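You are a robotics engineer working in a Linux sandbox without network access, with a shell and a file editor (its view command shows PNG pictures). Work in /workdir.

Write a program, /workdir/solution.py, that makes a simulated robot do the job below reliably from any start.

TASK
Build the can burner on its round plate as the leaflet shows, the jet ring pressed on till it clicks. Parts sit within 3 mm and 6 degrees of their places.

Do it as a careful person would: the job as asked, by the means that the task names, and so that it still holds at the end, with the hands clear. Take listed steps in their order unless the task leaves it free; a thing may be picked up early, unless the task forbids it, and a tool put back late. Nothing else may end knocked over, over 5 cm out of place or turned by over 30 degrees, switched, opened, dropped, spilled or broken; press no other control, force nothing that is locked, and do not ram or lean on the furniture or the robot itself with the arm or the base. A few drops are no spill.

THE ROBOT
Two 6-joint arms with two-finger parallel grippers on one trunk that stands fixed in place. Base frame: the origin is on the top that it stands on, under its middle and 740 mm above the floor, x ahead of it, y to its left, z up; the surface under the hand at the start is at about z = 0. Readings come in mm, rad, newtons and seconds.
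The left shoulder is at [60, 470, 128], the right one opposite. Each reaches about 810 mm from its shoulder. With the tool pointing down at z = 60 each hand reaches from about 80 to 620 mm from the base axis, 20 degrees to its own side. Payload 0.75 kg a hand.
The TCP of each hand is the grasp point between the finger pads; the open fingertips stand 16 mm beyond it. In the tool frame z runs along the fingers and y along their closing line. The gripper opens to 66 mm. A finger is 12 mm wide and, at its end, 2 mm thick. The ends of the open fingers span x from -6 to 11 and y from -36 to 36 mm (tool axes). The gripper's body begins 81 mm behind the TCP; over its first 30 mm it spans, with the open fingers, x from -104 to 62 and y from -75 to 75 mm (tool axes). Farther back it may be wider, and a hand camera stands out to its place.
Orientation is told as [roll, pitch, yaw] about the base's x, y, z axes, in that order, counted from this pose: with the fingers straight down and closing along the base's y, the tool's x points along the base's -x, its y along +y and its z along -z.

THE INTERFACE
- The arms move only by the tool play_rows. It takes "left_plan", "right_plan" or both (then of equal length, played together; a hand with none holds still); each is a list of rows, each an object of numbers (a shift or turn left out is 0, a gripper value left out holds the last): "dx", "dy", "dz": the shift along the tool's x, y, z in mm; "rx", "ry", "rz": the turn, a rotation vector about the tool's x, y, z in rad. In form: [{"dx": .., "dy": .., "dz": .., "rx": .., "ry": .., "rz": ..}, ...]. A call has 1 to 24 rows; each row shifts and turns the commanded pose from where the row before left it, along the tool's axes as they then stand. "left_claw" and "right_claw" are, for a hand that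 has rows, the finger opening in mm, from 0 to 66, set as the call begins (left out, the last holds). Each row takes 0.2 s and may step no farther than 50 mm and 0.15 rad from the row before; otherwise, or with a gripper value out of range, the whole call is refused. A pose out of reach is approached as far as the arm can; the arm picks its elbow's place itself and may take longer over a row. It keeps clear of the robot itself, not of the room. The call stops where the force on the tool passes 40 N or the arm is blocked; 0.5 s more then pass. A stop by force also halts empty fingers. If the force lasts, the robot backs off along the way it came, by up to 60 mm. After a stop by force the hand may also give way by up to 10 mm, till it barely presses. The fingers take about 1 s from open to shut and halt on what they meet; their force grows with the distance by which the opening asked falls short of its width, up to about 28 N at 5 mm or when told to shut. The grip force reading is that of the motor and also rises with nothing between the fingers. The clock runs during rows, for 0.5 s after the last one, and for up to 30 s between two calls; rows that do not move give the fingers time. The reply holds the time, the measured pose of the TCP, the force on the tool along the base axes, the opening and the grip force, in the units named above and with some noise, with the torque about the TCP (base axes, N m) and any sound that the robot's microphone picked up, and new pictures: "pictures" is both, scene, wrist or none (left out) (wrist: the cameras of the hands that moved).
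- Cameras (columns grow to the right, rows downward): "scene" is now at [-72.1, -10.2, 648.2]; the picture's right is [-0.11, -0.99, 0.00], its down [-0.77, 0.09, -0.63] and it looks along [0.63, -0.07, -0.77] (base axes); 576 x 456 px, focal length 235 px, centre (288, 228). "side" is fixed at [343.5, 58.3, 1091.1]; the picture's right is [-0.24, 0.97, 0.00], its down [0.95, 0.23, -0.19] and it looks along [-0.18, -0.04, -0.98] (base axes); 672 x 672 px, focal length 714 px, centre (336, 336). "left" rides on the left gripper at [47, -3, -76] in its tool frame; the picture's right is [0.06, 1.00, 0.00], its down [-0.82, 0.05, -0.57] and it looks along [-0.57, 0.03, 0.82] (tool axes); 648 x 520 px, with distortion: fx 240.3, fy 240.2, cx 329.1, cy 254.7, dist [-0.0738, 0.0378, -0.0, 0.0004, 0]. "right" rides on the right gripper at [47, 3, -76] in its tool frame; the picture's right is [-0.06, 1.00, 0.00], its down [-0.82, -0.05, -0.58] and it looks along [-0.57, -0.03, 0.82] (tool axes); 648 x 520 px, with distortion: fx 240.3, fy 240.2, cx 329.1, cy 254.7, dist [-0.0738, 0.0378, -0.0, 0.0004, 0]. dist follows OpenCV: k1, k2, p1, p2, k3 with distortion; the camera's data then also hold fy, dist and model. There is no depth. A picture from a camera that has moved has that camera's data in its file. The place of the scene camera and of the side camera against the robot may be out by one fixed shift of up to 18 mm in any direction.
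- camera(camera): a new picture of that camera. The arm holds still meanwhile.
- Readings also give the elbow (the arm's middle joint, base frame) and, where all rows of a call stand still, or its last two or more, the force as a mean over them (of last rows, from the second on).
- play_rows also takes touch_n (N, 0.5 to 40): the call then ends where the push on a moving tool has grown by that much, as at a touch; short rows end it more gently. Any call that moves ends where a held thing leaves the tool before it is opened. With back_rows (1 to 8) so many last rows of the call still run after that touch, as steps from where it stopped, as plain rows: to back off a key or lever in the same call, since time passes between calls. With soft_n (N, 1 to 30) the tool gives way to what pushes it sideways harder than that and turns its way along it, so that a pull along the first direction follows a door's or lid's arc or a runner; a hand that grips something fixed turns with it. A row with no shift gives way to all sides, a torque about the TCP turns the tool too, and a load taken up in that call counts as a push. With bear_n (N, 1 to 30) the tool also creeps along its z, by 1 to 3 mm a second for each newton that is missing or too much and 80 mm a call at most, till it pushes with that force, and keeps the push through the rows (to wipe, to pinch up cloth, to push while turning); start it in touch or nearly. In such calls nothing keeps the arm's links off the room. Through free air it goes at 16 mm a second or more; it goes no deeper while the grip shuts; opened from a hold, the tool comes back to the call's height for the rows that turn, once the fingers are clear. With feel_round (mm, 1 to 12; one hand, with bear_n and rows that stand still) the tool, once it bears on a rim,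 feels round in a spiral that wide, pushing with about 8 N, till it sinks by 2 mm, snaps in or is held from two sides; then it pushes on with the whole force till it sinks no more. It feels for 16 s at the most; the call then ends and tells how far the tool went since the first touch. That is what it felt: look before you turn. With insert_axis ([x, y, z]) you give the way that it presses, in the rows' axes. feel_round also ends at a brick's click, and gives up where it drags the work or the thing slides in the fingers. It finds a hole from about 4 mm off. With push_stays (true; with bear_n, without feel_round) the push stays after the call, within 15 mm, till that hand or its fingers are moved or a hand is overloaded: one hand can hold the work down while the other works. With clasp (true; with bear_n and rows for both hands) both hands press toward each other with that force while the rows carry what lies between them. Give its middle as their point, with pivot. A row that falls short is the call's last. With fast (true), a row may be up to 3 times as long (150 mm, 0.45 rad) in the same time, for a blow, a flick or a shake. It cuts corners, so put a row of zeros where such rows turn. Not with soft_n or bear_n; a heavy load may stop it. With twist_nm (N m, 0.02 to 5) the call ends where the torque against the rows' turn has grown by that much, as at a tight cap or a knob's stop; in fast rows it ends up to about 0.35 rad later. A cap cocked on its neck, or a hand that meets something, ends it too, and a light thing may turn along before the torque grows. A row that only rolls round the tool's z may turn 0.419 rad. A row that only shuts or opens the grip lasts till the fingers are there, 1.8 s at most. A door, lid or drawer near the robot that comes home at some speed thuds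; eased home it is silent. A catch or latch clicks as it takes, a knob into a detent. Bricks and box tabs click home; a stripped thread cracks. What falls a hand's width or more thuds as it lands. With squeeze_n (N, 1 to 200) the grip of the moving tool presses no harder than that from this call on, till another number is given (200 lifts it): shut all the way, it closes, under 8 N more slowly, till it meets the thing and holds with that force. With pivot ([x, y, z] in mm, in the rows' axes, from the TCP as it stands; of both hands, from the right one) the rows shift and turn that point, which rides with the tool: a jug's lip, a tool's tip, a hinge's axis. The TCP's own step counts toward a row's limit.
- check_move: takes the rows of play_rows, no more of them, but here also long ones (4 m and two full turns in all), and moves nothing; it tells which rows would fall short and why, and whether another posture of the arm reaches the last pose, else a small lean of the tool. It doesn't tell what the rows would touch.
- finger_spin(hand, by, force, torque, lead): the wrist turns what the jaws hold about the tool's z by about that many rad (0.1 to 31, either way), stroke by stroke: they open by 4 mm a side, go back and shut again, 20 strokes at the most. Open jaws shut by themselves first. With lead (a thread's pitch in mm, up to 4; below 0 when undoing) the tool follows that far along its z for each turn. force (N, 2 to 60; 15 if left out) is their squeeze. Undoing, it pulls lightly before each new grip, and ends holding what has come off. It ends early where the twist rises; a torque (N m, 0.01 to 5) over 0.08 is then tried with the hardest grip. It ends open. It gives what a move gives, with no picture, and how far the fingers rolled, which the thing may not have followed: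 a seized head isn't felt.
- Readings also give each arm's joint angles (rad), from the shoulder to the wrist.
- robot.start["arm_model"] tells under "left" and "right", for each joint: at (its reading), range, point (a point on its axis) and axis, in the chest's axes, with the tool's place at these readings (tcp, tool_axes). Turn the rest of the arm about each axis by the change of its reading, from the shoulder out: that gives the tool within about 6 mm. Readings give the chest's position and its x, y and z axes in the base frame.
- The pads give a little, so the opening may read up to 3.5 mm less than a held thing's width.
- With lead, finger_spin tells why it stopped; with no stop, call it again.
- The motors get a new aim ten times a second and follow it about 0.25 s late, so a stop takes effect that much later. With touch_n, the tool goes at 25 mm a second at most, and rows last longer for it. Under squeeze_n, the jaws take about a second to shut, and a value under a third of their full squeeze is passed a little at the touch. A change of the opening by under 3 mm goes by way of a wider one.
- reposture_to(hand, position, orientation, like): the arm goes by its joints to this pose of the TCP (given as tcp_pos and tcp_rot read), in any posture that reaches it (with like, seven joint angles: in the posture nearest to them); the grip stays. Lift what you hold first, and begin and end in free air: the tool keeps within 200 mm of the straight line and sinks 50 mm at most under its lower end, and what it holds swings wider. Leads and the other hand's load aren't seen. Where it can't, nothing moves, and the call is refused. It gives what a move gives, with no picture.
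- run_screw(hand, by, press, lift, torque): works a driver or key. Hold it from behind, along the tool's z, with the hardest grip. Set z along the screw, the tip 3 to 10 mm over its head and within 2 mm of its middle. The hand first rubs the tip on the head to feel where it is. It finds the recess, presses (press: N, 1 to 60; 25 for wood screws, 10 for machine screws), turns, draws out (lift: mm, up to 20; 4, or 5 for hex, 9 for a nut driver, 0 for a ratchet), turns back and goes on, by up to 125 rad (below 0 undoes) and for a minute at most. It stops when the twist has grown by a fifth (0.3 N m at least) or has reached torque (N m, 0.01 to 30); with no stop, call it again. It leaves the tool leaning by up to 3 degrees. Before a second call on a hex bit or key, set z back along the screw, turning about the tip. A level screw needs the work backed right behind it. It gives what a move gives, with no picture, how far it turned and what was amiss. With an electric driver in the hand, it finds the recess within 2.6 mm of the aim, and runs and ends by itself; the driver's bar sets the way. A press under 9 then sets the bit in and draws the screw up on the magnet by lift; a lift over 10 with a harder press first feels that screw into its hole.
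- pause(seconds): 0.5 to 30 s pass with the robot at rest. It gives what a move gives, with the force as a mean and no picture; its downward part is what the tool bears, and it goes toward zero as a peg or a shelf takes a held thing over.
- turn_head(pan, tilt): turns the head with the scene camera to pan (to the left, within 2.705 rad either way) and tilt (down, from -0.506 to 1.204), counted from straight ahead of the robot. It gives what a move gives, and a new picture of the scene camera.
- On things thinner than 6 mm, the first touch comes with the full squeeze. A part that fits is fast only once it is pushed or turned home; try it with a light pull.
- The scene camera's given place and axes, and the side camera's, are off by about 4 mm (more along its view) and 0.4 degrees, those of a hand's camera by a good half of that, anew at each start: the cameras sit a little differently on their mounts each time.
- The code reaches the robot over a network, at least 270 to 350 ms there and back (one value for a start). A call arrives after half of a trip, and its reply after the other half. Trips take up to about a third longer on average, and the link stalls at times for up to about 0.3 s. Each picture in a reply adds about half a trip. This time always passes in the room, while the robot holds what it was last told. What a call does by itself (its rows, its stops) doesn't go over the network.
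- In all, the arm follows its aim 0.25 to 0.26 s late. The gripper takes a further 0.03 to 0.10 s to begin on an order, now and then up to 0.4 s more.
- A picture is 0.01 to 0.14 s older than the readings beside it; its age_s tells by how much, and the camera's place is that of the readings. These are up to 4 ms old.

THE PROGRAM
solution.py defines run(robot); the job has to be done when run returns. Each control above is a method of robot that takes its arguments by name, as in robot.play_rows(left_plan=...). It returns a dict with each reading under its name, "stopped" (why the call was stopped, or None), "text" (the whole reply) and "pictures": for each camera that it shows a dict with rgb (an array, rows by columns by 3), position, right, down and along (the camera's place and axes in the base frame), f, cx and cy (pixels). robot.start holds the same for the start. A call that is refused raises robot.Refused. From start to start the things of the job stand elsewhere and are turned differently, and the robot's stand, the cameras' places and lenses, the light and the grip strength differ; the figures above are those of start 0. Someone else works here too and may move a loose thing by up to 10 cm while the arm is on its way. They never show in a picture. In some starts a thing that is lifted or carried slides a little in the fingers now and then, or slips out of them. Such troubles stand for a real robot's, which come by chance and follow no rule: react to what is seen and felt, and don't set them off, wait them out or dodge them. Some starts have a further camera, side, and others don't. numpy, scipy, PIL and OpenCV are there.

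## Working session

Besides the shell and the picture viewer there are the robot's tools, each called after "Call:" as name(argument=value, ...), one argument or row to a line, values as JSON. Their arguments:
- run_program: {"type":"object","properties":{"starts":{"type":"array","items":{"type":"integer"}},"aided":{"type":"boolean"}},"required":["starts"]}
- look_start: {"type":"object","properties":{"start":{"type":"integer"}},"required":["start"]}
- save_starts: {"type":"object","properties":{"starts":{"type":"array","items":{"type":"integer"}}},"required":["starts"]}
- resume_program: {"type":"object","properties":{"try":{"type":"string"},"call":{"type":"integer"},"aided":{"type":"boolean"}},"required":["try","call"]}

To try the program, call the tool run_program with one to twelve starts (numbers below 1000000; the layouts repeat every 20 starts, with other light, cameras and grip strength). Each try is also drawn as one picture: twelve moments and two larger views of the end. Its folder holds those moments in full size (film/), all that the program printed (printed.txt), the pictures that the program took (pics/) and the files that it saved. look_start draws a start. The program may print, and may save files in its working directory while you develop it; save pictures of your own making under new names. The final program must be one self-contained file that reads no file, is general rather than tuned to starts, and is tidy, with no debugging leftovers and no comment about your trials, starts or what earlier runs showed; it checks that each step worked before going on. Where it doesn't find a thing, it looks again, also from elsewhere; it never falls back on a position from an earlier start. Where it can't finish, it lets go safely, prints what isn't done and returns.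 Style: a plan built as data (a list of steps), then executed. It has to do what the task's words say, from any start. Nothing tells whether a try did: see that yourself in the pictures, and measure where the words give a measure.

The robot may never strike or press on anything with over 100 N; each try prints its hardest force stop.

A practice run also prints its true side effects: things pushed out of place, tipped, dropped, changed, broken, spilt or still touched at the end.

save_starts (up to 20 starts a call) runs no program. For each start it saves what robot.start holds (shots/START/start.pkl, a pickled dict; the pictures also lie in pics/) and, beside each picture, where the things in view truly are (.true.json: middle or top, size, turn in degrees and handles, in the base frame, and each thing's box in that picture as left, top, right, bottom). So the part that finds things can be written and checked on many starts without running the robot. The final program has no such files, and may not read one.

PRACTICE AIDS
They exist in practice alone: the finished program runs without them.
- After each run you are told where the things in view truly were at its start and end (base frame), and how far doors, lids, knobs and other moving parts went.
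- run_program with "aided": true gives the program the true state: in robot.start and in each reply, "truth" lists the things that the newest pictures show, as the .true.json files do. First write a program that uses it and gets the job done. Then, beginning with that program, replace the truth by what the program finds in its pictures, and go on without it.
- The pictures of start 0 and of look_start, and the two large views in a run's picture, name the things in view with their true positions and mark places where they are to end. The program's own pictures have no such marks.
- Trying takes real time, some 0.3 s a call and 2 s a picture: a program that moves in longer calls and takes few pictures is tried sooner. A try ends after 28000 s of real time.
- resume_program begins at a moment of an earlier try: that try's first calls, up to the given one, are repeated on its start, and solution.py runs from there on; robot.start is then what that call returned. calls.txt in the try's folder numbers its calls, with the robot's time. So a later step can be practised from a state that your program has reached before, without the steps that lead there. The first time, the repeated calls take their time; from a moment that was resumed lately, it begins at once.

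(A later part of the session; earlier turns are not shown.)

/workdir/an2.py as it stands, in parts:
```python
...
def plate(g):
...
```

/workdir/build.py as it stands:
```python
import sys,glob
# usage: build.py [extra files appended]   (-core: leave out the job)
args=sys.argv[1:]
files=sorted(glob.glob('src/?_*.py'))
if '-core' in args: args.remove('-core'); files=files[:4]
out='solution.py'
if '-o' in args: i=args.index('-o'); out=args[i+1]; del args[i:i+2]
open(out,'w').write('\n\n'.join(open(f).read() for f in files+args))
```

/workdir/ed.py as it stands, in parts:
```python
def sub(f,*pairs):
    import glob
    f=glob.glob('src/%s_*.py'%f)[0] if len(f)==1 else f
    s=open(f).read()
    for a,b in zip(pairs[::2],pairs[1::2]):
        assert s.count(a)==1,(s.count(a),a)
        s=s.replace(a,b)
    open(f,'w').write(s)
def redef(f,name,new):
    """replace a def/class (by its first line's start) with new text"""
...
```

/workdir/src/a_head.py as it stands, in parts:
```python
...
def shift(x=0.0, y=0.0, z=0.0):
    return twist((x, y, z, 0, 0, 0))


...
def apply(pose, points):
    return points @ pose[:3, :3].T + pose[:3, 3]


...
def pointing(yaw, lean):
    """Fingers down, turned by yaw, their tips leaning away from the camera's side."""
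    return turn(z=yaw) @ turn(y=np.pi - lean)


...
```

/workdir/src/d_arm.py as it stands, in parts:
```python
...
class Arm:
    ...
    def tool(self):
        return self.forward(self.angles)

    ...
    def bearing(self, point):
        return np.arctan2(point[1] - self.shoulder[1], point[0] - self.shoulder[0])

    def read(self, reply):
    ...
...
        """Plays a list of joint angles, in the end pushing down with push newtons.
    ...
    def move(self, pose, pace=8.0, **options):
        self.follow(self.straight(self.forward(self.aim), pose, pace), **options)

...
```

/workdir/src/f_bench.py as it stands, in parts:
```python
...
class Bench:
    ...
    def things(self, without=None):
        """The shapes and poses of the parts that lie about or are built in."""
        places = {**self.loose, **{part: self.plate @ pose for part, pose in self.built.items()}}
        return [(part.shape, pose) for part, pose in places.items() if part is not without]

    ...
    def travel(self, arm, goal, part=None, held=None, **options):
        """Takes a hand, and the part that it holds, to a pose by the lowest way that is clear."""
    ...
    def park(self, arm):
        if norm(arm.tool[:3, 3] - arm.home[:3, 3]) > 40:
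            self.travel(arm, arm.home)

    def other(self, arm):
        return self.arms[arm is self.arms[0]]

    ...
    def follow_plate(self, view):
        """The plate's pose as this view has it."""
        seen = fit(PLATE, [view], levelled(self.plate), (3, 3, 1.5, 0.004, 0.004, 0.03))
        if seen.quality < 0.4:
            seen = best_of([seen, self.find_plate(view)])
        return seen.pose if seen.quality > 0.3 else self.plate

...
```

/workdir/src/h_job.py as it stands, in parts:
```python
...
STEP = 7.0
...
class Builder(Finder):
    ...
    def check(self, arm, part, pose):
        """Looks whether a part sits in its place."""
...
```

```bash
cd /workdir && cat src/d_arm.py
```

```text
# ---------------------------------------------------------------- arms

UPPER_ARM, FOREARM, HAND, LONGEST, CRANK = 305.85, 300.0, 199.7, 599.0, 0.19595
GIVE = np.array([5, 5, 5, 20, 20, 20]) * 1e-6  # rad per N mm of torque
LOWEST = np.array([-2.9, -1.7, 0.52, -2.6, 0.2, -2.9])
HIGHEST = np.array([2.9, 1.17, 2.9, 2.6, 2.12, 2.9])
CAMERA_MOUNTS = {"left": twist((46.925, -2.872, -77.054, -0.4905, -0.4616, 1.4596)),
                 "right": twist((46.937, 2.928, -75.855, -0.4689, -0.4983, 1.5743))}
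FINGER_OUTLINE = np.array([(-26, 5, -58), (-17.5, 3, -30), (-2, -0.7, 16.5), (9.5, -0.7, 16.5),
                           (9.5, 2.5, 16.5), (19, 22, -30), (22, 60, -38), (-26, 60, -70)])
FULLY_OPEN = 66.0
FREE, TOUCHING = (0.4, 0.6, 0, 0, 0.7, 0), (0.3, 0, 0, 0, 0.4, 0)


class Arm:
    """One arm. Its poses are true ones: the motors' readings plus the calibrated offsets."""

    def __init__(self, robot, side):
        self.robot, self.side = robot, side
        self.sign = 1 if side == "left" else -1
        self.shoulder = np.array([60.0, 470.0 * self.sign, 128.1])
        self.home = shift(310, 400 * self.sign, 220) @ pointing(-20 * DEG * self.sign, 0)
        self.mount = CAMERA_MOUNTS[side]
        self.offsets, self.trim = np.zeros(6), np.zeros(6)
        self.read(robot.start)
        self.command = self.forward(self.motors)
        self.aim = self.anchor = self.angles
        self.focus, self.push = np.zeros(3), 0.0

    @property
    def angles(self):
        return self.motors + self.offsets

    @property
    def tool(self):
        return self.forward(self.angles)

    def forward(self, angles):
        swing, lift, elbow, roll, bend, spin = angles
        return (twist((*self.shoulder, 0, 0, swing)) @ turn(y=lift + CRANK)
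                @ twist((0, 0, UPPER_ARM, 0, elbow - CRANK, 0)) @ twist((0, 0, FOREARM, 0, 0, roll))
                @ turn(y=bend) @ twist((0, 0, HAND, 0, 0, spin)))

    def inverse(self, pose):
        x, y, z = pose[:3, 3] - HAND * pose[:3, 2] - self.shoulder
        cosine = (x * x + y * y + z * z - UPPER_ARM ** 2 - FOREARM ** 2) / (2 * UPPER_ARM * FOREARM)
        fold = np.arccos(np.clip(cosine, -1, 1))
        lift = np.arctan2(np.hypot(x, y), z) - np.arctan2(np.sin(fold), UPPER_ARM / FOREARM + cosine)
        swing = np.arctan2(y, x)
        wrist = turn(y=-lift - fold) @ turn(z=-swing) @ pose
        return np.array([swing, lift - CRANK, fold + CRANK, np.arctan2(wrist[1, 2], wrist[0, 2]),
                         tilt_of(wrist), np.arctan2(wrist[2, 1], -wrist[2, 0])])

    def span(self, pose):
        """The wrist's level way from the shoulder, and the least and most length that it may have.

        The least keeps the elbow over the arm's own foot, clear of the wall on the left.
        """
        wrist = pose[:3, 3] - HAND * pose[:3, 2] - self.shoulder
        back = 30 / max(-unit(wrist[:2])[1], 0.55) if self.side == "left" else 150
        drop = np.sqrt(UPPER_ARM ** 2 - back ** 2) - wrist[2]
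        least = np.sqrt(max(FOREARM ** 2 - drop ** 2, 0)) - back
        return wrist[:2], max(least, 120), np.sqrt(LONGEST ** 2 - wrist[2] ** 2)

    def nearest(self, pose):
        """The joint angles for a pose, moved level into reach if need be."""
        way, least, most = self.span(pose)
        return self.inverse(shift(*unit(way) * np.clip(norm(way), least, most) - way) @ pose)

    def room(self, pose):
        """How far the tightest joint is from its end at this pose; below 0 it is out of reach."""
        angles = self.inverse(pose)
        way, least, _ = self.span(pose)
        return min((angles - LOWEST).min(), (HIGHEST - angles).min(), (norm(way) - least) / 60)

    def bearing(self, point):
        return np.arctan2(point[1] - self.shoulder[1], point[0] - self.shoulder[0])

    def read(self, reply):
        self.reply = reply
        self.opening = reply[f"{self.side}_gripper_width"]
        picture = (reply.get("pictures") or {}).get(self.side)
        if picture is None:
            rotation = Rotation.from_euler("xyz", reply[f"{self.side}_tcp_rot"]).as_rotvec()
            self.motors = self.inverse(twist([*reply[f"{self.side}_tcp_pos"], *rotation]) @ turn(y=np.pi))
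            return
        self.view = View(picture)
        self.motors = self.inverse(self.view.pose @ inv(CAMERA_MOUNTS[self.side]))
        self.view.pose = self.tool @ self.mount
        self.view.clear[470:] = 0
        for sign in (-1, 1):
            outline = apply(self.tool, (FINGER_OUTLINE + (0, self.opening / 2, 0)) * (1, sign, 1))
            cv2.fillPoly(self.view.clear, [self.view.project(outline).astype(np.int32)], 0)

    def lead(self, angles, heading):
        """How far the motors' aim must lie beyond these angles, against weight and friction."""
        out = np.sin(angles[1] + CRANK)
        sag = np.array([0, -4 - 12 * out, -6, 0, -1, 0])
        play = np.array([1.2 + 1.2 * out, 5 + 10 * abs(out), 2, 1.5, 2, 1.5])
        return self.trim + (sag + heading * play) / 1000

    def levers(self):
        """How the focus moves with each joint, in mm per rad."""
        moved = [apply(self.forward(self.angles + 1e-4 * joint), self.focus) for joint in np.eye(6)]
        return (moved - apply(self.tool, self.focus)).T * 1e4

    def correction(self, angles):
        """The turns of base, shoulder and wrist that bring the focus to where these angles put it."""
        miss = apply(self.forward(angles), self.focus) - apply(self.tool, self.focus)
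        return np.linalg.lstsq(self.levers() * (1, 1, 0, 0, 1, 0), miss, rcond=0.05)[0]

    def follow(self, path, opening=None, look=False, learn=0, push=0.0, rest=2, **options):
        """Plays a list of joint angles, in the end pushing down with push newtons.

        A share (learn) of the miss at its end trims later moves.
        """
        rows = []
        for angles, force in zip(path, np.linspace(self.push, push, len(path) + 1)[1:]):
            self.anchor = np.clip(self.anchor, angles - 0.004, angles + 0.004)
            heading = (angles - self.anchor) / 0.004
            if abs(path[-1][0] - self.angles[0]) < 0.015:
                heading[0] = np.clip(self.correction(path[-1])[0] / 0.002, -1, 1)
            lead = self.lead(angles, heading) - force * GIVE * self.levers()[2]
            rows += self.rows_to(self.forward(angles - self.offsets + lead))
            self.aim, self.push = angles, force
        rows += [{}] * rest
        if opening is not None:
            options[f"{self.side}_claw"] = float(min(opening, FULLY_OPEN))
        while rows:
            options[f"{self.side}_plan"], rows = rows[:24], rows[24:]
            if look and not rows:
                options["pictures"] = "wrist"
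            self.read(self.robot.play_rows(**options))
            if self.reply["stopped"] or "out of reach" in self.reply["text"]:
                self.command, self.aim = self.forward(self.motors), self.angles
                raise Trouble(f"the {self.side} arm stopped: {self.reply['stopped'] or 'out of reach'}")
        if len(path):
            self.trim[0] /= 2
            self.trim += np.clip(self.correction(self.aim), -0.02, 0.02) * learn

    def rows_to(self, command):
        """The rows that take the commanded pose to this one."""
        whole = untwist(inv(self.command) @ command)
        rows = []
        for remaining in range(int(max(norm(whole[:3]) / 48, norm(whole[3:]) / 0.145)) + 1, 0, -1):
            step = untwist(inv(self.command) @ command) / remaining
            rows.append(dict(zip(("dx", "dy", "dz", "rx", "ry", "rz"), step.tolist())))
            self.command = self.command @ twist(step)
        return rows

    def straight(self, start, end, pace):
        """Joint angles along the straight way between two poses, pace mm apart."""
        whole = untwist(inv(start) @ end)
        count = int(max(norm(whole[:3]), 200 * norm(whole[3:])) / pace) + 1
        return [self.nearest(start @ twist(whole * (k + 1) / count)) for k in range(count)]

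    def sweep(self, start, end):
        """Joint angles in even steps between two postures."""
        count = int((np.abs(end - start) / (0.06, 0.06, 0.1, 0.11, 0.11, 0.11)).max()) + 1
        return list(np.linspace(start, end, count + 1)[1:])

    def move(self, pose, pace=8.0, **options):
        self.follow(self.straight(self.forward(self.aim), pose, pace), **options)

    def set_fingers(self, opening, **options):
        self.follow([], opening, rest=6, **options)

    def reset(self):
        """Goes home by the joints, which also makes the commanded pose known."""
        orientation = Rotation.from_matrix((self.home @ turn(y=np.pi))[:3, :3]).as_euler("xyz")
        self.read(self.robot.reposture_to(hand=self.side, position=self.home[:3, 3].tolist(),
                                          orientation=orientation.tolist()))
        self.command, self.aim, self.trim = self.home, self.angles, np.zeros(6)
```

```bash
cd /workdir && cat src/f_bench.py src/g_find.py
```

```text
# ---------------------------------------------------------------- the bench

LOOSE = (15, 15, 6, 0.2, 0.2, 0.1)
CALIBRATION_VIEWS = [(210, 0, 12), (165, 45, 25), (165, -45, 5), (150, 0, 32), (150, -20, 18)]


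def whitened(sighting, view):
    """A function from the pose expected in the camera's frame to its miss in standard deviations."""
    doubt = inv(sighting.information + 1e-4 * np.eye(6)) + np.diag(np.square([0.25] * 3 + [0.002] * 3))
    scale, back = inv(np.linalg.cholesky(doubt)), inv(sighting.pose) @ view.pose
    return lambda expected: scale @ untwist(back @ expected)


class Bench:
    """What is known of the things on the table, and how to move and look among them."""

    def __init__(self, robot):
        self.robot = robot
        self.arms = [Arm(robot, "left"), Arm(robot, "right")]
        self.plate = self.board = None
        self.fixtures = [Block(shift(), (0, 0, 400), 55)]
        self.loose = {}
        self.built = {}

    def floors(self):
        return [Block(shift(z=-100), (3000, 3000, 100)), self.board, Block(self.plate, (0, 0, 6), 64)]

    def things(self, without=None):
        """The shapes and poses of the parts that lie about or are built in."""
        places = {**self.loose, **{part: self.plate @ pose for part, pose in self.built.items()}}
        return [(part.shape, pose) for part, pose in places.items() if part is not without]

    def obstacles(self, without=None):
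        slots = [Block(self.plate @ turn(z=k * 90 * DEG) @ shift(46), (26, 9, 20)) for k in range(4)]
        return self.fixtures + slots + [shape.block(pose) for shape, pose in self.things(without)]

    @staticmethod
    def clearance(poses, spheres, blocks):
        points = np.vstack([apply(pose, spheres[:, :3]) for pose in poses])
        radii = np.tile(spheres[:, 3], len(poses))
        return min((block.distance(points) - radii).min() for block in blocks)

    def travel(self, arm, goal, part=None, held=None, **options):
        """Takes a hand, and the part that it holds, to a pose by the lowest way that is clear."""
        spheres = np.vstack([hand_spheres(arm.opening), hand_spheres(options.get("opening", arm.opening))])
        if part is not None:
            outline = apply(held, part.shape.sharp[::3, :3])
            spheres = np.vstack([spheres, np.c_[outline, np.zeros(len(outline))]])
        blocks = self.floors() + self.obstacles(part)
        start, ways = arm.forward(arm.aim), []
        for rise in (0, 15, 30, 50, 75, 100, 130, 170, 220):
            height = min(start[2, 3], goal[2, 3]) + rise
            ends = [arm.nearest(shift(z=max(0, height - pose[2, 3])) @ pose) for pose in (start, goal)]
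            steps = np.linspace(*ends, 3 * len(arm.sweep(*ends)))
            ways.append((self.clearance([arm.forward(angles) for angles in steps], spheres, blocks), ends))
            if ways[-1][0] > 16:
                break
        first, last = max(ways, key=lambda way: way[0])[1]
        arm.follow(arm.straight(start, arm.forward(first), 15) + [first] + arm.sweep(first, last) + [last]
                   + arm.straight(arm.forward(last), goal, 15), **options)

    def park(self, arm):
        if norm(arm.tool[:3, 3] - arm.home[:3, 3]) > 40:
            self.travel(arm, arm.home)

    def other(self, arm):
        return self.arms[arm is self.arms[0]]

    def viewpoint(self, arm, point, distance, yaw=0, lean=15, aim=14):
        """The free pose nearest to this yaw and lean (degrees) from which a hand sees the point."""
        sight = arm.mount[:3, 3] + distance * np.array([-np.sin(aim * DEG), 0, np.cos(aim * DEG)])
        changes = product(range(-75, 76, 15), range(-49, 36, 7))
        for more_yaw, more_lean in sorted(changes, key=lambda change: np.hypot(change[0] / 3, change[1])):
            pose = (shift(*point) @ pointing(arm.bearing(point) + (yaw + more_yaw) * DEG,
                                             (lean + more_lean) * DEG) @ shift(*-sight))
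            if arm.room(pose) > 0.05 and self.clearance(
                    [pose], hand_spheres(FULLY_OPEN), self.floors() + self.obstacles()) > 20:
                return pose
        raise Trouble(f"the {arm.side} hand has no view of {np.round(point)}")

    def calibrate(self):
        """Finds each arm's joint offsets and camera mount from its fingers and from the plate."""
        fingers, plates, rough = [], [], self.plate

        def misses(values):
            self.plate = rough @ twist((*values[:2] * 25, 0, 0, 0, values[2] * 0.05))
            for arm, own in zip(self.arms, values[3:].reshape(2, 12)):
                arm.offsets = own[:6] * (0.02, 0.02, 0.02, 0.05, 0.05, 0.05)
                arm.mount = CAMERA_MOUNTS[arm.side] @ twist(own[6:] * np.repeat((1.8, 0.005), 3))
            return np.concatenate(
                [values] + [miss(inv(arm.mount)) for arm, miss in fingers]
                + [miss(inv(arm.forward(motors + arm.offsets) @ arm.mount) @ self.plate)
                   for arm, motors, miss in plates])

        values = np.zeros(27)
        for arm in self.arms:
            for wish in CALIBRATION_VIEWS:
                self.travel(arm, self.viewpoint(arm, self.plate[:3, 3], *wish), look=True)
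                seen = self.find_plate(arm.view)
                if seen.quality > 0.4:
                    plates.append((arm, arm.motors, whitened(seen, arm.view)))
                own = fit(finger_edges(arm.opening), [arm.view], arm.tool,
                          (2, 2, 2, 0.005, 0.005, 0.005), (14, 9, *WIDE))
                if own.quality > 0.5:
                    fingers.append((arm, whitened(own, arm.view)))
                values = least_squares(misses, values, loss="soft_l1", f_scale=3, max_nfev=10).x
                misses(values)
            if sum(entry[0] is arm for entry in plates) < 3:
                raise Trouble(f"the {arm.side} hand's camera does not see the plate")
            self.park(arm)

    def find_plate(self, view):
        guesses = [levelled(self.plate) @ twist((0, 0, z, 0, 0, yaw * DEG))
                   for z, yaw in product((-12, 0, 12), (-8, 0, 8))]
        rough = best_of(slide(PLATE, view, guess, 70, slack=4) for guess in guesses).pose
        guesses = [rough @ twist((0, 0, z, 0, 0, yaw * DEG))
                   for z, yaw in product((-8, 0, 8), range(-12, 13, 4))]
        spread = (15, 15, 15, 0.06, 0.06, 0.1)
        rough = search(PLATE, view, guesses, 15, spread).pose
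        return polish(PLATE, [view], levelled(rough), spread, np.diag(spread)[3:] * 0.7, rough)

    def follow_plate(self, view):
        """The plate's pose as this view has it."""
        seen = fit(PLATE, [view], levelled(self.plate), (3, 3, 1.5, 0.004, 0.004, 0.03))
        if seen.quality < 0.4:
            seen = best_of([seen, self.find_plate(view)])
        return seen.pose if seen.quality > 0.3 else self.plate

    def examine(self, arm, part):
        """Measures a loose part in the hand's newest picture."""
        arm.view.blockers = self.things(part)
        known, shape = self.loose[part], part.shape
        about = [shift(*shape.centre) @ turn(*np.multiply(way, size)) @ shift(*-shape.centre)
                 for way in ((1, 0), (-1, 0), (0, 1), (0, -1)) for size in (0.25,)]
        guesses = [known] + ([known @ change for change in about] if isinstance(shape, Round) else [])
        seen = search(shape, arm.view, guesses, 25, LOOSE)
        if seen.quality < 0.35:
            del self.loose[part]
            raise Trouble(f"the {part.name} is not where it was")
        self.loose[part] = seen.pose
class Finder(Bench):
    def truth(self):
        T={t['name']:t for t in self.robot.start['truth']}
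        T.update({t['name']:t for t in self.robot.turn_head(pan=0,tilt=1.0)['truth']})
        return T
    def true_pose(self,part,T):
        t=T[part.name]
        return shift(*t['centre'])@turn(y=-t['tilt']*DEG*isinstance(part.shape,Round))@shift(*-part.shape.centre)
    def survey(self):
        T=self.truth()
        self.plate=shift(*T['steel priming plate']['centre'][:2],9)
        self.board=Block(self.plate@shift(35,0,-9),BOARD_SIZE)
        self.fixtures.append(Block(self.board.pose@shift(165)@turn(y=27*DEG)@shift(50),(100,520,300)))
        for p in CUP,WICK,WALL,RING,PLUG,STEEL,BRASS: self.loose[p]=self.true_pose(p,T)
        for p in STEEL,BRASS: self.fixtures.append(Block(self.loose[p],(16,125,14)))
    def locate(self,part):
        self.loose[part]=self.true_pose(part,self.truth())
```

```bash
cd /workdir && cat src/h_job.py dev.py ed.py lg.py show.py
```

```text
# ---------------------------------------------------------------- the job

STEP = 7.0
IN_HAND = (0.7, 2, 2, 0.04, 0.02, 0.02)


class Builder(Finder):
    """The steps of the job."""

    def stance(self, arm, part, pose, held, opening, rise):
        """The cheapest turn of a part at this pose for a hand that holds it so: (cost, pose)."""
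        spheres, floors, obstacles = hand_spheres(opening), self.floors(), self.obstacles(part)
        beside = [block for block in obstacles
                  if not block.radius or norm(block.pose[:2, 3] - pose[:2, 3]) > 10]
        best = (np.inf, None)
        for spin in part.shape.spins:
            tool = pose @ turn(z=spin) @ inv(held)
            room = min(arm.room(tool), arm.room(shift(z=rise) @ tool))
            if room < 0.02:
                continue
            roll, spun = arm.inverse(tool)[[3, 5]]
            cost = max(0, 0.25 - room) * 10 + 0.5 * roll ** 2 + 0.2 * spun ** 2 + 3 * abs(tool[2, 1])
            if cost < best[0] and self.clearance([tool], spheres, floors) > 1.5:
                gap = self.clearance([tool, shift(z=15) @ tool, shift(z=rise) @ tool], spheres, beside)
                cost += 15 / gap if gap > 2 else np.inf
                if cost < best[0]:
                    best = (cost, pose @ turn(z=spin))
        return best

    def seat_of(self, part):
        """A part's place in the plate's frame, centred on the part that takes it."""
        guide = {WICK: CUP, WALL: WICK, RING: CUP, PLUG: RING}.get(part)
        return shift(*self.built[guide][:2, 3]) @ part.seat if guide else part.seat

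    def choose_grip(self, part, goal):
        """The arm and the grip that best take a part from where it lies to the goal."""
        best = (np.inf, None, None)
        for (cost, held), arm in product(sorted(part.grips(), key=lambda grip: grip[0]), self.arms):
            if cost < best[0]:
                cost += self.stance(arm, part, self.loose[part], held, part.opening, 30)[0]
            if cost < best[0]:
                cost += self.stance(arm, part, goal, held, part.width + 10, part.entry + 17)[0]
            if cost < best[0]:
                best = (cost, arm, held)
        return best[1:]

    def pick(self, arm, part, held):
        """Grips a loose part and lifts it. Returns its pose in the tool's frame."""
        self.park(self.other(arm))
        arm.focus = np.array([0, 0, 16.0])
        top = part.shape.size[2] - part.tips
        heights = [top + 35, *np.arange(STEP * np.ceil(top / STEP + 1), -1, -STEP)]
        for height in heights:
            pose = self.stance(arm, part, self.loose[part], held, part.opening, 30)[1]
            if pose is None:
                raise Trouble(f"the {arm.side} hand cannot get at the {part.name}")
            self.loose[part] = pose
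            grasp = pose @ inv(held)
            way = unit(np.array([0, 0, 1]) - grasp[2, 1] * grasp[:3, 1])
            if height == heights[0]:
                self.travel(arm, shift(*way * height) @ grasp, opening=part.opening, look=True)
            else:
                arm.move(shift(*way * height) @ grasp, 3.6, look=True, learn=FREE)
            self.examine(arm, part)
        held = inv(arm.tool) @ self.loose[part]
        held[1, 3] = 0
        arm.set_fingers(0, look=True)
        if not part.width - 5 < arm.opening < part.width + 5:
            raise Trouble(f"the fingers missed the {part.name}")
        held = self.in_hand(arm, part, held, [arm.view])
        arm.move(shift(z=30) @ arm.tool, 5, look=True)
        return self.in_hand(arm, part, held, [arm.view])

    def in_hand(self, arm, part, held, views):
        """The pose of a held part in the tool's frame, measured anew."""
        for view in views:
            view.blockers = [(PLATE, self.plate), *self.things(part)]
        seen = fit(part.shape, views, arm.tool @ held, IN_HAND)
        return inv(arm.tool) @ seen.pose

    def measure(self, arm, part, held, watcher):
        """Measures the plate and the held part in the same pictures."""
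        views = [arm.view]
        if watcher:
            watcher.read(self.robot.camera(camera=watcher.side))
            views.append(watcher.view)
        for view in views:
            view.blockers = [(part.shape, arm.tool @ held), *self.things(part)]
        self.plate = self.follow_plate(arm.view)
        for view in views[1:]:
            view.pose = self.plate @ inv(self.follow_plate(view)) @ view.pose
        return self.in_hand(arm, part, held, views)

    def insert(self, arm, part, held):
        """Carries a part to its place and lowers it in, correcting by sight at each step."""
        gate = part.entry + 2.5
        goal = self.stance(arm, part, self.plate @ self.seat_of(part), held, part.width + 10, gate + 2 * STEP)[1]
        if goal is None:
            raise Trouble(f"the {part.name} is held so that it cannot reach its place")
        seat, aim = inv(self.plate) @ goal, gate + 3 * STEP
        self.travel(arm, shift(z=aim) @ goal @ inv(held), part, held, look=True)
        watcher = self.other(arm) if isinstance(part.shape, Support) else None
        if watcher:
            self.travel(watcher, self.viewpoint(watcher, apply(self.plate, np.array([0, 0, 35])), 235,
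                                                15 * watcher.sign, 40, 17), opening=FULLY_OPEN)
        for _ in range(30):
            held = self.measure(arm, part, held, watcher)
            arm.focus = held[:3, 3]
            off = (inv(self.plate @ seat) @ arm.tool @ held)[:3, 3]
            height, aside, last = off[2], norm(off[:2]), aim
            if height < part.slack + (2.5 if arm.push else 0):
                return held
            behind = aim < part.entry and height > aim + 3.5 or aim == part.slack - 2
            if behind and arm.push or aim == gate and aside > 1.2:
                aim = gate + 2 * STEP
            elif not behind:
                aim = max(aim - STEP, part.slack - 2)
            learn = 0 if aim >= last else FREE if aim > part.entry else TOUCHING
            arm.move(self.plate @ seat @ shift(z=aim) @ inv(held), 3.9, look=True, learn=learn,
                     push=4 * (aim == last))
        raise Trouble(f"the {part.name} does not go in")

    def press(self, part):
        arm = self.arms[0]
        self.park(self.other(arm))
        top = apply(self.plate @ self.built[part], np.array([0, 0, part.shape.size[2]]))
        arm.focus = np.array([3, 0, 16.0])
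        hand = pointing(arm.bearing(top), 0) @ shift(*-arm.focus)
        self.travel(arm, shift(z=4 * STEP) @ shift(*top) @ hand, opening=33, look=True)
        for height, force in [(21, 0), (14, 0), (7, 0), (0, 0), (0, 5), (0, 10), (0, 15), (0, 20), (0, 25), (0, 30)]:
            arm.view.blockers = self.things()
            self.plate = self.follow_plate(arm.view)
            seen = fit(part.shape, [arm.view], self.plate @ self.built[part], (3, 3, 3, 0.05, 0.05, 0.03))
            note("press", v6(inv(self.plate) @ seen.pose), apply(inv(seen.pose) @ arm.tool, arm.focus), arm.reply["left_contact_force"], seen.quality)
            if not force:
                top = apply(seen.pose, np.array([0, 0, part.shape.size[2]]))
                arm.move(shift(z=height) @ shift(*top) @ hand, 3.6, look=True, learn=FREE if height else 0)
            else:
                arm.follow([arm.aim] * 4, push=force, look=True)
        arm.follow([arm.aim] * 6)
        arm.move(shift(z=30) @ arm.tool, 5)
        self.check(arm, part, seen.pose)

    def let_go(self, arm, part):
        if arm.push:
            arm.move(arm.tool)
        arm.set_fingers(part.width + 9)
        arm.move(shift(z=32) @ arm.tool, 6)

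    def check(self, arm, part, pose):
        """Looks whether a part sits in its place."""
        self.travel(arm, self.viewpoint(arm, apply(pose, part.shape.centre), 165, lean=25),
                    opening=FULLY_OPEN, look=True)
        arm.view.blockers = self.things()
        self.plate = self.follow_plate(arm.view)
        arm.view.blockers = [(PLATE, self.plate), *self.things(part)]
        seen = fit(part.shape, [arm.view], self.plate @ self.seat_of(part), (3, 3, 3, 0.05, 0.05, 0.03))
        self.loose.pop(part, None)
        self.built[part] = inv(self.plate) @ seen.pose

    def make_room(self):
        for arm in self.arms:
            arm.reset()

    def add(self, part):
        """Finds a part, takes it and builds it in."""
        for _ in range(3):
            try:
                self.locate(part)
                arm, held = self.choose_grip(part, self.plate @ self.seat_of(part))
                held = self.pick(arm, part, held)
                break
            except Trouble as trouble:
                print(trouble)
        held = self.insert(arm, part, held)
        self.loose[part] = arm.tool @ held
        self.let_go(arm, part)
        self.park(self.other(arm))
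        self.check(arm, part, self.loose[part])

    def clear_hands(self):
        for arm in self.arms:
            self.park(arm)


PLAN = [
    ("move the hands out of the view", Builder.make_room, ()),
    ("find the plate and the parts", Builder.survey, ()),
    ("calibrate the arms on the plate", Builder.calibrate, ()),
    ("set the fuel cup into the plate", Builder.add, (CUP,)),
    ("put the wick into the cup", Builder.add, (WICK,)),
    ("put the inner wall into the wick", Builder.add, (WALL,)),
    ("set the jet ring on the cup", Builder.add, (RING,)),
    ("press the jet ring on till it clicks", Builder.press, (RING,)),
    ("put the filler plug in", Builder.add, (PLUG,)),
    ("slot the steel pot support in", Builder.add, (STEEL,)),
    ("slot the brass pot support in across it", Builder.add, (BRASS,)),
    ("take the hands clear", Builder.clear_hands, ()),
]


def run(robot):
    builder = Builder(robot)
    for number, (_, action, arguments) in enumerate(PLAN):
        try:
            action(builder, *arguments)
        except Trouble as trouble:
            print(f"Stopped: {trouble}. Not done: {'; '.join(step[0] for step in PLAN[number:])}.")
            return
# ---- development hooks
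import pickle, time, traceback, zlib
np.set_printoptions(precision=2,suppress=True,linewidth=200)
NAMES={id(PLATE):'plate',**{id(p.shape):n for n,p in dict(cup=CUP,wick=WICK,wall=WALL,ring=RING,plug=PLUG,steel=STEEL,brass=BRASS).items()}}
D=dict(n=0,views=[],log=[],b=None,ctx=[],t=0)
def note(*a): D['log'].append('%3d %4.0fs '%(D['n'],D['t'])+' '.join(str(x) for x in a))
def v6(T): return untwist(T)*[1,1,1,57.3,57.3,57.3]
def nm(p): return NAMES.get(id(getattr(p,'shape',p)),'other')
class Rec:
    def __init__(s,r): s._r=r; s.start=r.start; s.Refused=r.Refused
    def __getattr__(s,k):
        f=getattr(s._r,k)
        def g(**a):
            r=f(**a); D['n']+=1; D['t']=r.get('time',D['t']); D['r']=r
            extra=[l for l in r['text'].split('\n') if not l.startswith(('time','left_','right_','chest','head','picture','left joints','right joints'))]
            if r['stopped'] or extra: note('!!',k,r['stopped'],extra)
            return r
        return g
_vinit=View.__init__
def vinit(s,p):
    _vinit(s,p)
    s.meta=dict(n=D['n'],pic={k:v for k,v in p.items() if k!='rgb'},png=cv2.imencode('.png',s.rgb[...,::-1],[16,1])[1],fits=[],ctx=list(D['ctx']),truth=D.get('r',{}).get('truth'))
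    s.meta['clear']=s.clear; D['views'].append(s.meta)
View.__init__=vinit
_fit=fit
def fit(shape,views,guess,spread,*a,**k):
    r=_fit(shape,views,guess,spread,*a,**k)
    for v in views: v.meta['fits'].append(dict(shape=nm(shape),cam=v.pose.copy(),guess=guess,pose=r.pose,q=r.quality,n=r.points,bl=[(nm(a),b) for a,b in v.blockers],ctx=D['ctx'][-1] if D['ctx'] else ''))
    return r
def qs(v):
    o={}
    for f in v.meta['fits']: o[f['shape']]=max(o.get(f['shape'],(0,0)),(round(float(f['q']),2),f['n']))
    return ' '.join('%s %.2f/%d'%(k,*x) for k,x in o.items())
def wrap(cls,name,after=None):
    f=getattr(cls,name,None)
    if f is None: return
    def g(s,*a,**k):
        D['ctx'].append(name)
        try: r=f(s,*a,**k)
        except Trouble as e:
            if not hasattr(e,'seen'): note('TROUBLE in',name,e); e.seen=1
            raise
        finally: D['ctx'].pop()
        if after:
            try: after(s,r,*a)
            except Exception as e: note('hook',name,repr(e))
        return r
    setattr(cls,name,g)
def grip_text(h):
    t=inv(h); return 'tip %s lean %.0f'%(apply(t,np.array([2.5,0,16.])),np.degrees(np.arctan2(t[1,2],-t[2,2])))
wrap(Builder,'calibrate',lambda s,r:[note('cal',a.side,a.offsets*57.3,v6(inv(CAMERA_MOUNTS[a.side])@a.mount),v6(s.plate)) for a in s.arms])
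wrap(Builder,'find_plate',lambda s,r,v:note('find_plate',v6(r.pose),qs(v)))
wrap(Builder,'examine',lambda s,r,a,p,*_:note('examine',nm(p),apply(s.loose[p],p.shape.centre),'axis',s.loose[p][:2,2]*57.3,qs(a.view)))
wrap(Builder,'choose_grip',lambda s,r,p,*_:note('grip',nm(p),r and r[0] and (r[0].side,grip_text(r[1]))))
wrap(Builder,'in_hand',lambda s,r,a,p,h,vs:note('held',nm(p),'w',a.opening,'d',v6(inv(h)@r),'rel',(inv(s.plate@shift(*s.seat_of(p)[:3,3]))@a.tool@r)[:3,3],(inv(s.plate)@a.tool@r)[:2,2]*57.3,'pl',v6(s.plate)[[0,1,2,5]],'F',a.reply[a.side+'_contact_force'][2],' | '.join(qs(v) for v in vs)))
wrap(Builder,'check',lambda s,r,a,p,*_:note('check',nm(p),v6(s.built[p]),qs(a.view)))
D['arm']=[]
wrap(Arm,'follow',lambda s,r,*a:D['arm'].append(dict(n=D['n'],side=s.side,cmd=s.inverse(s.command),q=s.motors,aim=s.aim-s.offsets,trim=s.trim.copy(),push=s.push,F=s.reply.get(s.side+'_mean force',s.reply[s.side+'_contact_force']),M=s.reply[s.side+'_wrist_torque'],ctx=list(D['ctx']))))
for _n in 'pick insert press let_go locate survey travel'.split(): wrap(Builder,_n)
PLAN=[(a,getattr(Builder,b.__name__),c) for a,b,c in PLAN]
_run=run
def run(robot):
    t=time.process_time()
    try: _run(Rec(robot))
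    except Exception: print(traceback.format_exc()[-900:])
    note('cpu',time.process_time()-t)
    open('log.txt','w').write('\n'.join(D['log'])+'\n')
    for m in D['views']: m['clear']=np.packbits(m['clear'])
    pickle.dump(D['arm'],open('arm.pkl','wb'))
    pickle.dump(D['views'],open('views.pkl','wb'))
def sub(f,*pairs):
    import glob
    f=glob.glob('src/%s_*.py'%f)[0] if len(f)==1 else f
    s=open(f).read()
    for a,b in zip(pairs[::2],pairs[1::2]):
        assert s.count(a)==1,(s.count(a),a)
        s=s.replace(a,b)
    open(f,'w').write(s)
def redef(f,name,new):
    """replace a def/class (by its first line's start) with new text"""
    import glob,re
    f=glob.glob('src/%s_*.py'%f)[0] if len(f)==1 else f
    L=open(f).read().split('\n')
    I=[i for i,l in enumerate(L) if re.match(r'\s*(def|class) %s\b'%name,l)]
    assert len(I)==1,(name,I)
    i=I[0];ind=len(L[i])-len(L[i].lstrip());j=i+1
    while j<len(L) and (not L[j].strip() or len(L[j])-len(L[j].lstrip())>ind): j+=1
    while not L[j-1].strip(): j-=1
    L[i:j]=new.strip('\n').split('\n') if new.strip() else []
    if not new.strip(): del L[i-1]
    open(f,'w').write('\n'.join(L))
import sys,re,glob
# lg.py run from to [pattern]: compact log
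f=glob.glob(f'runs/{sys.argv[1]}/log.txt')[0];a,b=int(sys.argv[2]),int(sys.argv[3]);pat=sys.argv[4] if len(sys.argv)>4 else ''
for l in open(f):
    try: n=int(l.split()[0])
    except: continue
    if a<=n<=b and re.search(pat,l):
        l=re.sub(r' pl \[[^\]]*\]','',l)
        l=re.sub(r'\[([-\d\.e\+ ]+)\]',lambda m:'['+' '.join(('%.1f'%float(x)).replace('-0.0','0').replace('0.0','0') if abs(float(x))<10 else '%.1f'%float(x) for x in m.group(1).split())+']',l)
        l=re.sub(r'^\s*(\d+)\s+\d+s',r'\1',l)
        print(l.strip()[:210])
import sys,pickle,glob
from solution import *
from plot import grid
import solution as S
SH={n:(PLATE if n=='plate' else getattr(S,n.upper()).shape) for n in 'plate cup wick wall ring plug steel brass'.split()}
def load(run): return pickle.load(open(glob.glob(f'runs/{run}/views.pkl')[0],'rb'))
def mkview(m):
    v=View({**m['pic'],'rgb':cv2.imdecode(m['png'],1)[...,::-1]})
    v.clear=np.unpackbits(m['clear']).reshape(v.clear.shape)
    if m['fits']: v.pose=m['fits'][-1]['cam']
    return v
def bestfits(m):
    o={}
    for f in m['fits']:
        if f['shape'] in SH and (f['shape'] not in o or f['q']>o[f['shape']]['q']): o[f['shape']]=f
    return o
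def overlay(v,items,label='',size=420,full=False):
    pts=[]
    for sh,pose,cam,bl in items:
        v.pose=cam;v.blockers=bl;e=v.shown_edges(sh,pose)
        if len(e): pts.append((v.trace(e,pose)[0],sh))
    main=[p for p,sh in pts if sh is not PLATE] or [p for p,sh in pts]
    if full or not main: c=np.array(v.rgb.shape[1::-1])/2;h=c[0]
    else:
        a=np.vstack(main);c=(a.max(0)+a.min(0))/2;h=(a.max(0)-a.min(0)).max()/2+22
    k=size/2/h;M=np.array([[k,0,size/2-k*c[0]],[0,k,size/2*(.8 if full else 1)-k*c[1]]])
    im=cv2.warpAffine((255*(v.rgb[...,::-1]/255)**.75).astype(np.uint8),M,(size,int(size*(.8 if full else 1))),flags=cv2.INTER_CUBIC)
    for p,sh in pts:
        for x in p@M[:,:2].T+M[:,2]: cv2.circle(im,tuple(np.round(x*16).astype(int)),14,(255,255,0) if sh is PLATE else (0,255,0),-1,cv2.LINE_AA,4)
    cv2.putText(im,label,(3,13),0,.45,(0,0,255),1);return im
def tile(m,label='',**k):
    v=mkview(m);B=bestfits(m)
    return overlay(v,[(SH[n],f['pose'],f['cam'],[(SH[a],b) for a,b in f['bl'] if a in SH]) for n,f in B.items()],label+'%d '%m['n']+' '.join('%s %.2f'%(n,f['q']) for n,f in B.items()),**k)
if __name__=='__main__':
    a=sys.argv[1:];full='-f' in a;a=[x for x in a if x!='-f'];ims=[]
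    for x in a:
        if 'start' in x: V=load(x)
        else: ims+=[tile(m,full=full,size=648 if full else 400) for m in V if m['n']==int(x)]
    grid(ims,min(len(ims),3 if full else 4),'v/a.png')
```

```bash
cd /workdir && ls runs | tail -5 && python3 lg.py 013_start9 0 999 '!!|press|ring' | tail -40
```

```text
011_start9
012_start1
012_start3
013_start6
013_start9
86 grip ring ('left', 'tip [0 1.3 10.3] lean 15')
87 examine ring [142.8 54.9 13.6] axis [0 0 1.0] ring 0.72/215
88 examine ring [142.8 55.1 13.8] axis [0 0 1.0] ring 0.76/215
89 examine ring [142.8 55.2 13.8] axis [0 0 1.0] ring 0.75/208
90 examine ring [142.9 55.2 13.9] axis [0 0 1.0] ring 0.76/204
91 examine ring [142.6 55.2 13.8] axis [0 0 1.0] ring 0.77/201
92 examine ring [142.8 55.1 13.9] axis [0 0 1.0] ring 0.77/198
93 examine ring [142.8 55.3 14.0] axis [0 0 1.0] ring 0.78/192
94 held ring w 54.0 d [-0.4 0.3 0.4 0.1 0.1 0] rel [-172.6 74.7 -27.1] [-0.1 0.1] F 3.7 ring 0.80/167
95 held ring w 54.0 d [0 0.2 0 0.6 0 0] rel [-173.6 78.7 -2.5] [-0.1 -0.4] F -8.2 ring 0.85/168
97 held ring w 53.8 d [0 0.1 -2.7 1.8 0.1 0] rel [-1.1 0.7 37.5] [-0.9 0.8] F 4.9 plate 0.68/336 ring 0.72/178
98 held ring w 53.8 d [-0.1 0.2 -0.1 0.2 0.1 0] rel [-2.2 3.0 30.1] [0.3 -0.6] F -2.6 plate 0.67/320 ring 0.73/178
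99 held ring w 53.8 d [0 0 0 0 0 0] rel [-0.9 0.2 28.4] [0.2 0] F 3.7 plate 0.66/306 ring 0.74/178
100 held ring w 53.8 d [0 -0.1 0 -0.1 -0.1 0] rel [-0.2 -1.6 23.9] [0.2 0.4] F 4.9 plate 0.65/286 ring 0.75/178
101 held ring w 53.8 d [0 0.1 0 0.1 0.1 0] rel [-1.5 2.4 29.2] [0.5 -0.6] F -8.4 plate 0.68/311 ring 0.73/178
102 held ring w 53.8 d [0 -0.1 0 -0.1 0 0] rel [-0.4 -0.3 28.2] [0.2 0.1] F 4.2 plate 0.66/295 ring 0.73/178
103 held ring w 53.8 d [0.1 0 0 0 -0.1 0] rel [-0.4 -0.7 22.5] [0.1 0.5] F 4.5 plate 0.65/287 ring 0.74/178
104 held ring w 53.8 d [0 0 -0.3 2.7 -0.1 0] rel [0 -0.7 14.7] [-1.7 2.1] F 5.2 plate 0.64/284 ring 0.73/182
105 held ring w 53.8 d [-0.1 0 0.1 0 0.1 0] rel [-1.7 1.2 6.9] [-0.1 -0.1] F 1.1 plate 0.64/307 ring 0.73/182
106 held ring w 53.8 d [0 0 0 0 0 0] rel [0.3 -0.4 1.7] [0.1 0.2] F 4.3 plate 0.64/313 ring 0.74/183
109 check ring [-0.5 -0.1 17.6 0.1 -0.1 0] plate 0.64/476 ring 0.75/207
110 press [-0.4 0 17.4 -0.3 -0.5 0] [-1.0 0.1 55.5] [-10.4, 20.6, -4.4] 0.7887743376234124
111 press [-0.4 0 17.5 -0.3 -0.3 0] [-0.8 -1.0 52.0] [6.3, -12.3, 5.3] 0.7936654153863585
112 press [-0.5 0 17.6 -0.2 -0.2 0] [-0.2 0.7 41.7] [6.5, -14.0, 3.3] 0.7855350326100495
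113 press [-0.4 0 17.6 -0.1 -0.4 0] [0.8 -1.2 39.1] [3.9, -6.8, 4.7] 0.7978013766393279
114 !! play_rows None ['heard: snap']
114 press [-0.7 0 16.4 -0.4 0.5 0] [0.3 0.2 31.1] [-8.2, 15.4, 1.2] 0.7318426282351783
115 press [-0.6 -0.1 16.1 0.2 0.1 0] [0.4 0.3 31.1] [-1.6, 4.2, 11.0] 0.7250680204156267
116 press [-0.9 -0.3 16.1 0 0.8 0] [0.3 0.2 30.9] [0.2, -0.2, 20.0] 0.7217620776317486
117 press [-0.6 -0.4 16.1 0.1 0.4 0] [0.4 0.2 30.9] [5.0, -10.2, 29.6] 0.7041244959213757
118 press [-0.5 -0.2 15.9 0.1 0 0] [0.4 0.3 31.0] [-7.3, 13.7, 27.4] 0.7366834930912626
119 !! play_rows stopped in row 5 (left hand): the force on the tool passed its limit at 44 N (the readings are from after the stop); the commanded pose is now the measured one ['stops so far: 1, the hardest at
```

```bash
cd /workdir && grep -h -o "heard[^']*" runs/*/log.txt runs/*/printed.txt | sort | uniq -c; grep -n "heard" runs/*/log.txt | cut -c1-150; python3 lg.py 013_start6 0 999 '!!|press' | tail -14; head -c 1500 runs/013_start9/calls.txt; ls runs/013_start9
```

```text
      2 heard: snap
runs/013_start6/log.txt:82: 97  269s !! play_rows None ['heard: snap']
runs/013_start9/log.txt:99:114  315s !! play_rows None ['heard: snap']
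92 press [-0.2 -0.3 17.5 -0.1 0.2 0] [-1.4 0.3 54.8] [-9.2, 18.5, -4.4] 0.8754438307328841
93 press [0.1 -0.3 17.4 -0.2 -0.3 0] [-0.7 1.0 46.3] [4.1, -7.9, 4.1] 0.8467461286547987
94 press [-0.1 -0.3 17.6 -0.2 0.1 0] [-0.4 0.9 38.5] [6.3, -12.9, 2.9] 0.8546039271420575
95 press [-0.2 -0.3 17.6 -0.3 0.2 0] [0.1 -0.1 36.9] [4.2, -10.5, 3.6] 0.8579439253076953
96 press [-0.1 -0.2 17.7 -0.1 0 0] [0.4 -0.8 33.0] [3.8, -6.9, 3.5] 0.8338288593016345
97 !! play_rows None ['heard: snap']
97 press [-0.3 0.1 16.3 -0.5 -0.4 0] [-0.1 0 29.4] [-6.6, 14.0, 1.3] 0.7805637443112269
98 press [-0.2 0.2 16.1 -0.6 -0.4 0] [-0.1 0 29.4] [-5.3, 9.4, 8.4] 0.7820669340388183
99 press [-0.1 0.2 16.0 -0.4 -0.3 0] [0 0 29.4] [-4.7, 9.0, 15.3] 0.7985476635872913
100 press [-0.1 0.3 16.0 -0.5 -0.3 0] [0 0 29.4] [-6.1, 12.6, 21.0] 0.8040993521487132
101 !! play_rows stopped in row 5 (left hand): the force on the tool passed its limit at 40 N (the readings are from after the stop); the commanded pose is now the measured one ['stops so far: 1, the hardest at
1 1.8 s reposture_to
2 3.9 s reposture_to
3 5.4 s turn_head
4 10.6 s play_rows
5 15.7 s play_rows
6 22.3 s play_rows
7 27.0 s play_rows
8 31.0 s play_rows
9 37.0 s play_rows
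10 41.7 s play_rows
11 47.1 s play_rows
12 53.7 s play_rows
13 54.8 s play_rows
14 59.3 s play_rows
15 63.3 s play_rows
16 69.2 s play_rows
17 70.6 s turn_head
18 75.0 s play_rows
19 78.4 s play_rows
20 80.4 s play_rows
21 82.3 s play_rows
22 85.1 s play_rows
23 88.0 s play_rows
24 92.2 s play_rows
25 94.2 s play_rows
26 96.3 s play_rows
27 98.2 s play_rows
28 100.6 s play_rows
29 102.6 s play_rows
30 104.5 s play_rows
31 106.9 s play_rows
32 108.9 s play_rows
33 110.8 s play_rows
34 112.8 s play_rows
35 116.0 s play_rows
36 118.5 s play_rows
37 121.5 s play_rows
38 123.3 s turn_head
39 128.3 s play_rows
40 131.3 s play_rows
41 133.3 s play_rows
42 135.3 s play_rows
43 137.2 s play_rows
44 140.0 s play_rows
45 142.8 s play_rows
46 148.4 s play_rows
47 150.5 s play_rows
48 152.9 s play_rows
49 154.8 s play_rows
50 156.8 s play_rows
51 158.6 s play_rows
52 160.7 s play_rows
53 162.7 s play_rows
54 164.8 s play_rows
55 166.6 s play_rows
56 169.0 s play_rows
57 171.5 s play_rows
58 175.0 s play_rows
59 176.7 s turn_head
60 180.9 s play_rows
61 184.0 s play_rows
62 186.0 s play_rows
63 188.3 s play_rows
64 190.5 s play_rows
65 193.5 s play_rows
66 196.2 s play_rows
67 200.4 s play_rows
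68 202.4 s play_rows
69 204.4 s play_rows
70 206.4 s play_rows
71 208.9 s play_rows
72 210.9 s play_rows
73 212.8 s play_rows
arm.pkl
calls.txt
film
film.png
log.txt
pics
printed.txt
solution.py
views.pkl
```

```bash
cd /workdir && python3 - <<'E'
from ed import *
redef('h','press','''
    def press(self, part):
        """Presses a part down with both fingertips, a little harder each time, till it clicks."""
        top = np.array([0, 0, part.shape.size[2]])
        arm = min(self.arms, key=lambda arm: norm(arm.tool[:3, 3] - self.plate[:3, 3]))
        self.park(self.other(arm))
        arm.focus = np.array([3, 0, 16.0])
        hand = pointing(arm.bearing(self.plate[:3, 3]), 0) @ shift(*-arm.focus)
        for height in np.arange(4, -1, -1) * STEP:
            pose = shift(z=height) @ shift(*apply(self.plate @ self.built[part], top)) @ hand
            if height == 4 * STEP:
                self.travel(arm, pose, opening=33, look=True)
            else:
                arm.move(pose, 3.6, look=True, learn=FREE if height else 0)
            arm.view.blockers = self.things()
            self.plate = self.follow_plate(arm.view)
        for force in range(3, 22, 3):
            if not any(arm.clicks for arm in self.arms):
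                arm.follow([arm.aim] * 4, push=force)
        arm.follow([arm.aim] * 4)
        arm.move(shift(z=30) @ arm.tool, 5)
        self.check(arm, part, self.plate @ self.built[part])
''')
sub('d','''        self.reply = reply
''','''        self.reply = reply
        self.clicks += "heard: snap" in reply.get("text", "")
''','''        self.read(robot.start)
''','''        self.clicks = 0
        self.read(robot.start)
''','[5, 5, 5, 20, 20, 20]','[5, 5, 3, 20, 20, 20]')
E
python3 build.py dev.py
```

```text
(no output)
```

Call:
run_program(
  starts=[9,6],
  aided=true,
)

```text
start 9: the program ran to its end; ended at 402 s after 139 calls; force stops 0; side effects: canb low is still touched; picture: runs/014_start9/film.png
truly, at the start (base frame, mm): blue fuel cup middle [344.0, 210.0, 18.0], turned -56.0 degrees; black felt wick middle [219.0, 289.0, 22.0], turned 153.0 degrees; copper inner wall middle [419.0, 212.0, 26.0], turned 58.0 degrees; brass filler plug middle [306.0, -261.0, 19.0], turned 168.0 degrees; steel pot support middle [355.0, -220.0, 48.0], turned -90.0 degrees; brass pot support middle [430.0, -220.0, 48.0], turned -90.0 degrees; red jet ring middle [137.0, 55.0, 15.0], turned -69.0 degrees; steel priming plate middle [309.0, -20.0, 20.0], turned -90.0 degrees; can burner board middle [344.0, -20.0, 12.0], turned -90.0 degrees; can burner leaflet middle [611.0, -8.0, 133.0], turned -92.0 degrees
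truly, at the end (base frame, mm): blue fuel cup middle [309.0, -19.0, 26.0], turned -72.0 degrees; black felt wick middle [309.0, -19.0, 33.0], turned -145.0 degrees; copper inner wall middle [309.0, -19.0, 37.0], turned 43.0 degrees; brass filler plug middle [309.0, -20.0, 60.0], turned -150.0 degrees; steel pot support middle [310.0, -28.0, 92.0], turned -89.0 degrees; brass pot support middle [430.0, -220.0, 48.0], turned -90.0 degrees; red jet ring middle [309.0, -19.0, 42.0], turned -38.0 degrees; steel priming plate middle [309.0, -20.0, 20.0], turned -90.0 degrees; can burner board middle [344.0, -20.0, 12.0], turned -90.0 degrees; can burner leaflet middle [611.0, -8.0, 133.0], turned -92.0 degrees
the steel pot support is not where it was
Traceback (most recent call last):
  File "solution.py", line 1093, in run
    try: _run(Rec(robot))
         ~~~~^^^^^^^^^^^^
  File "solution.py", line 1024, in run
    action(builder, *arguments)
    ~~~~~~^^^^^^^^^^^^^^^^^^^^^
  File "solution.py", line 993, in add
    held = self.insert(arm, part, held)
  File "solution.py", line 1068, in g
    try: r=f(s,*a,**k)
           ~^^^^^^^^^^
  File "solution.py", line 924, in insert
    held = self.measure(arm, part, held, watcher)
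  File "solution.py", line 902, in measure
    watcher.read(self.robot.camera(camera=watcher.side))
    ~~~~~~~~~~~~^^^^^^^^^^^^^^^^^^^^^^^^^^^^^^^^^^^^^^^^
  File "solution.py", line 506, in read
    self.opening = reply[f"{self.side}_gripper_width"]
                   ~~~~~^^^^^^^^^^^^^^^^^^^^^^^^^^^^^^
KeyError: 'left_gripper_width'

start 6: the program ran to its end; ended at 358 s after 129 calls; force stops 0; side effects: canb low is still touched; picture: runs/014_start6/film.png
truly, at the start (base frame, mm): blue fuel cup middle [362.0, 257.0, 18.0], turned 13.0 degrees; black felt wick middle [198.0, 27.0, 22.0], turned 6.0 degrees; copper inner wall middle [232.0, 251.0, 26.0], turned 1.0 degrees; brass filler plug middle [443.0, -121.0, 19.0], turned -97.0 degrees; steel pot support middle [355.0, -220.0, 48.0], turned -90.0 degrees; brass pot support middle [430.0, -220.0, 48.0], turned -90.0 degrees; red jet ring middle [219.0, -162.0, 24.0], turned -80.0 degrees; steel priming plate middle [309.0, -20.0, 20.0], turned -90.0 degrees; can burner board middle [344.0, -20.0, 12.0], turned -90.0 degrees; can burner leaflet middle [610.0, -30.0, 133.0], turned -88.0 degrees
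truly, at the end (base frame, mm): blue fuel cup middle [309.0, -19.0, 26.0], turned -2.0 degrees; black felt wick middle [309.0, -19.0, 33.0], turned 35.0 degrees; copper inner wall middle [309.0, -19.0, 37.0], turned 33.0 degrees; brass filler plug middle [309.0, -20.0, 60.0], turned 24.0 degrees; steel pot support middle [311.0, -6.0, 85.0], turned -90.0 degrees; brass pot support middle [430.0, -220.0, 48.0], turned -90.0 degrees; red jet ring middle [309.0, -19.0, 42.0], turned -96.0 degrees; steel priming plate middle [309.0, -20.0, 20.0], turned -90.0 degrees; can burner board middle [344.0, -20.0, 12.0], turned -90.0 degrees; can burner leaflet middle [610.0, -30.0, 133.0], turned -88.0 degrees
Traceback (most recent call last):
  File "solution.py", line 1093, in run
    try: _run(Rec(robot))
         ~~~~^^^^^^^^^^^^
  File "solution.py", line 1024, in run
    action(builder, *arguments)
    ~~~~~~^^^^^^^^^^^^^^^^^^^^^
  File "solution.py", line 993, in add
    held = self.insert(arm, part, held)
  File "solution.py", line 1068, in g
    try: r=f(s,*a,**k)
           ~^^^^^^^^^^
  File "solution.py", line 924, in insert
    held = self.measure(arm, part, held, watcher)
  File "solution.py", line 902, in measure
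    watcher.read(self.robot.camera(camera=watcher.side))
    ~~~~~~~~~~~~^^^^^^^^^^^^^^^^^^^^^^^^^^^^^^^^^^^^^^^^
  File "solution.py", line 506, in read
    self.opening = reply[f"{self.side}_gripper_width"]
                   ~~~~~^^^^^^^^^^^^^^^^^^^^^^^^^^^^^^
KeyError: 'left_gripper_width'
```

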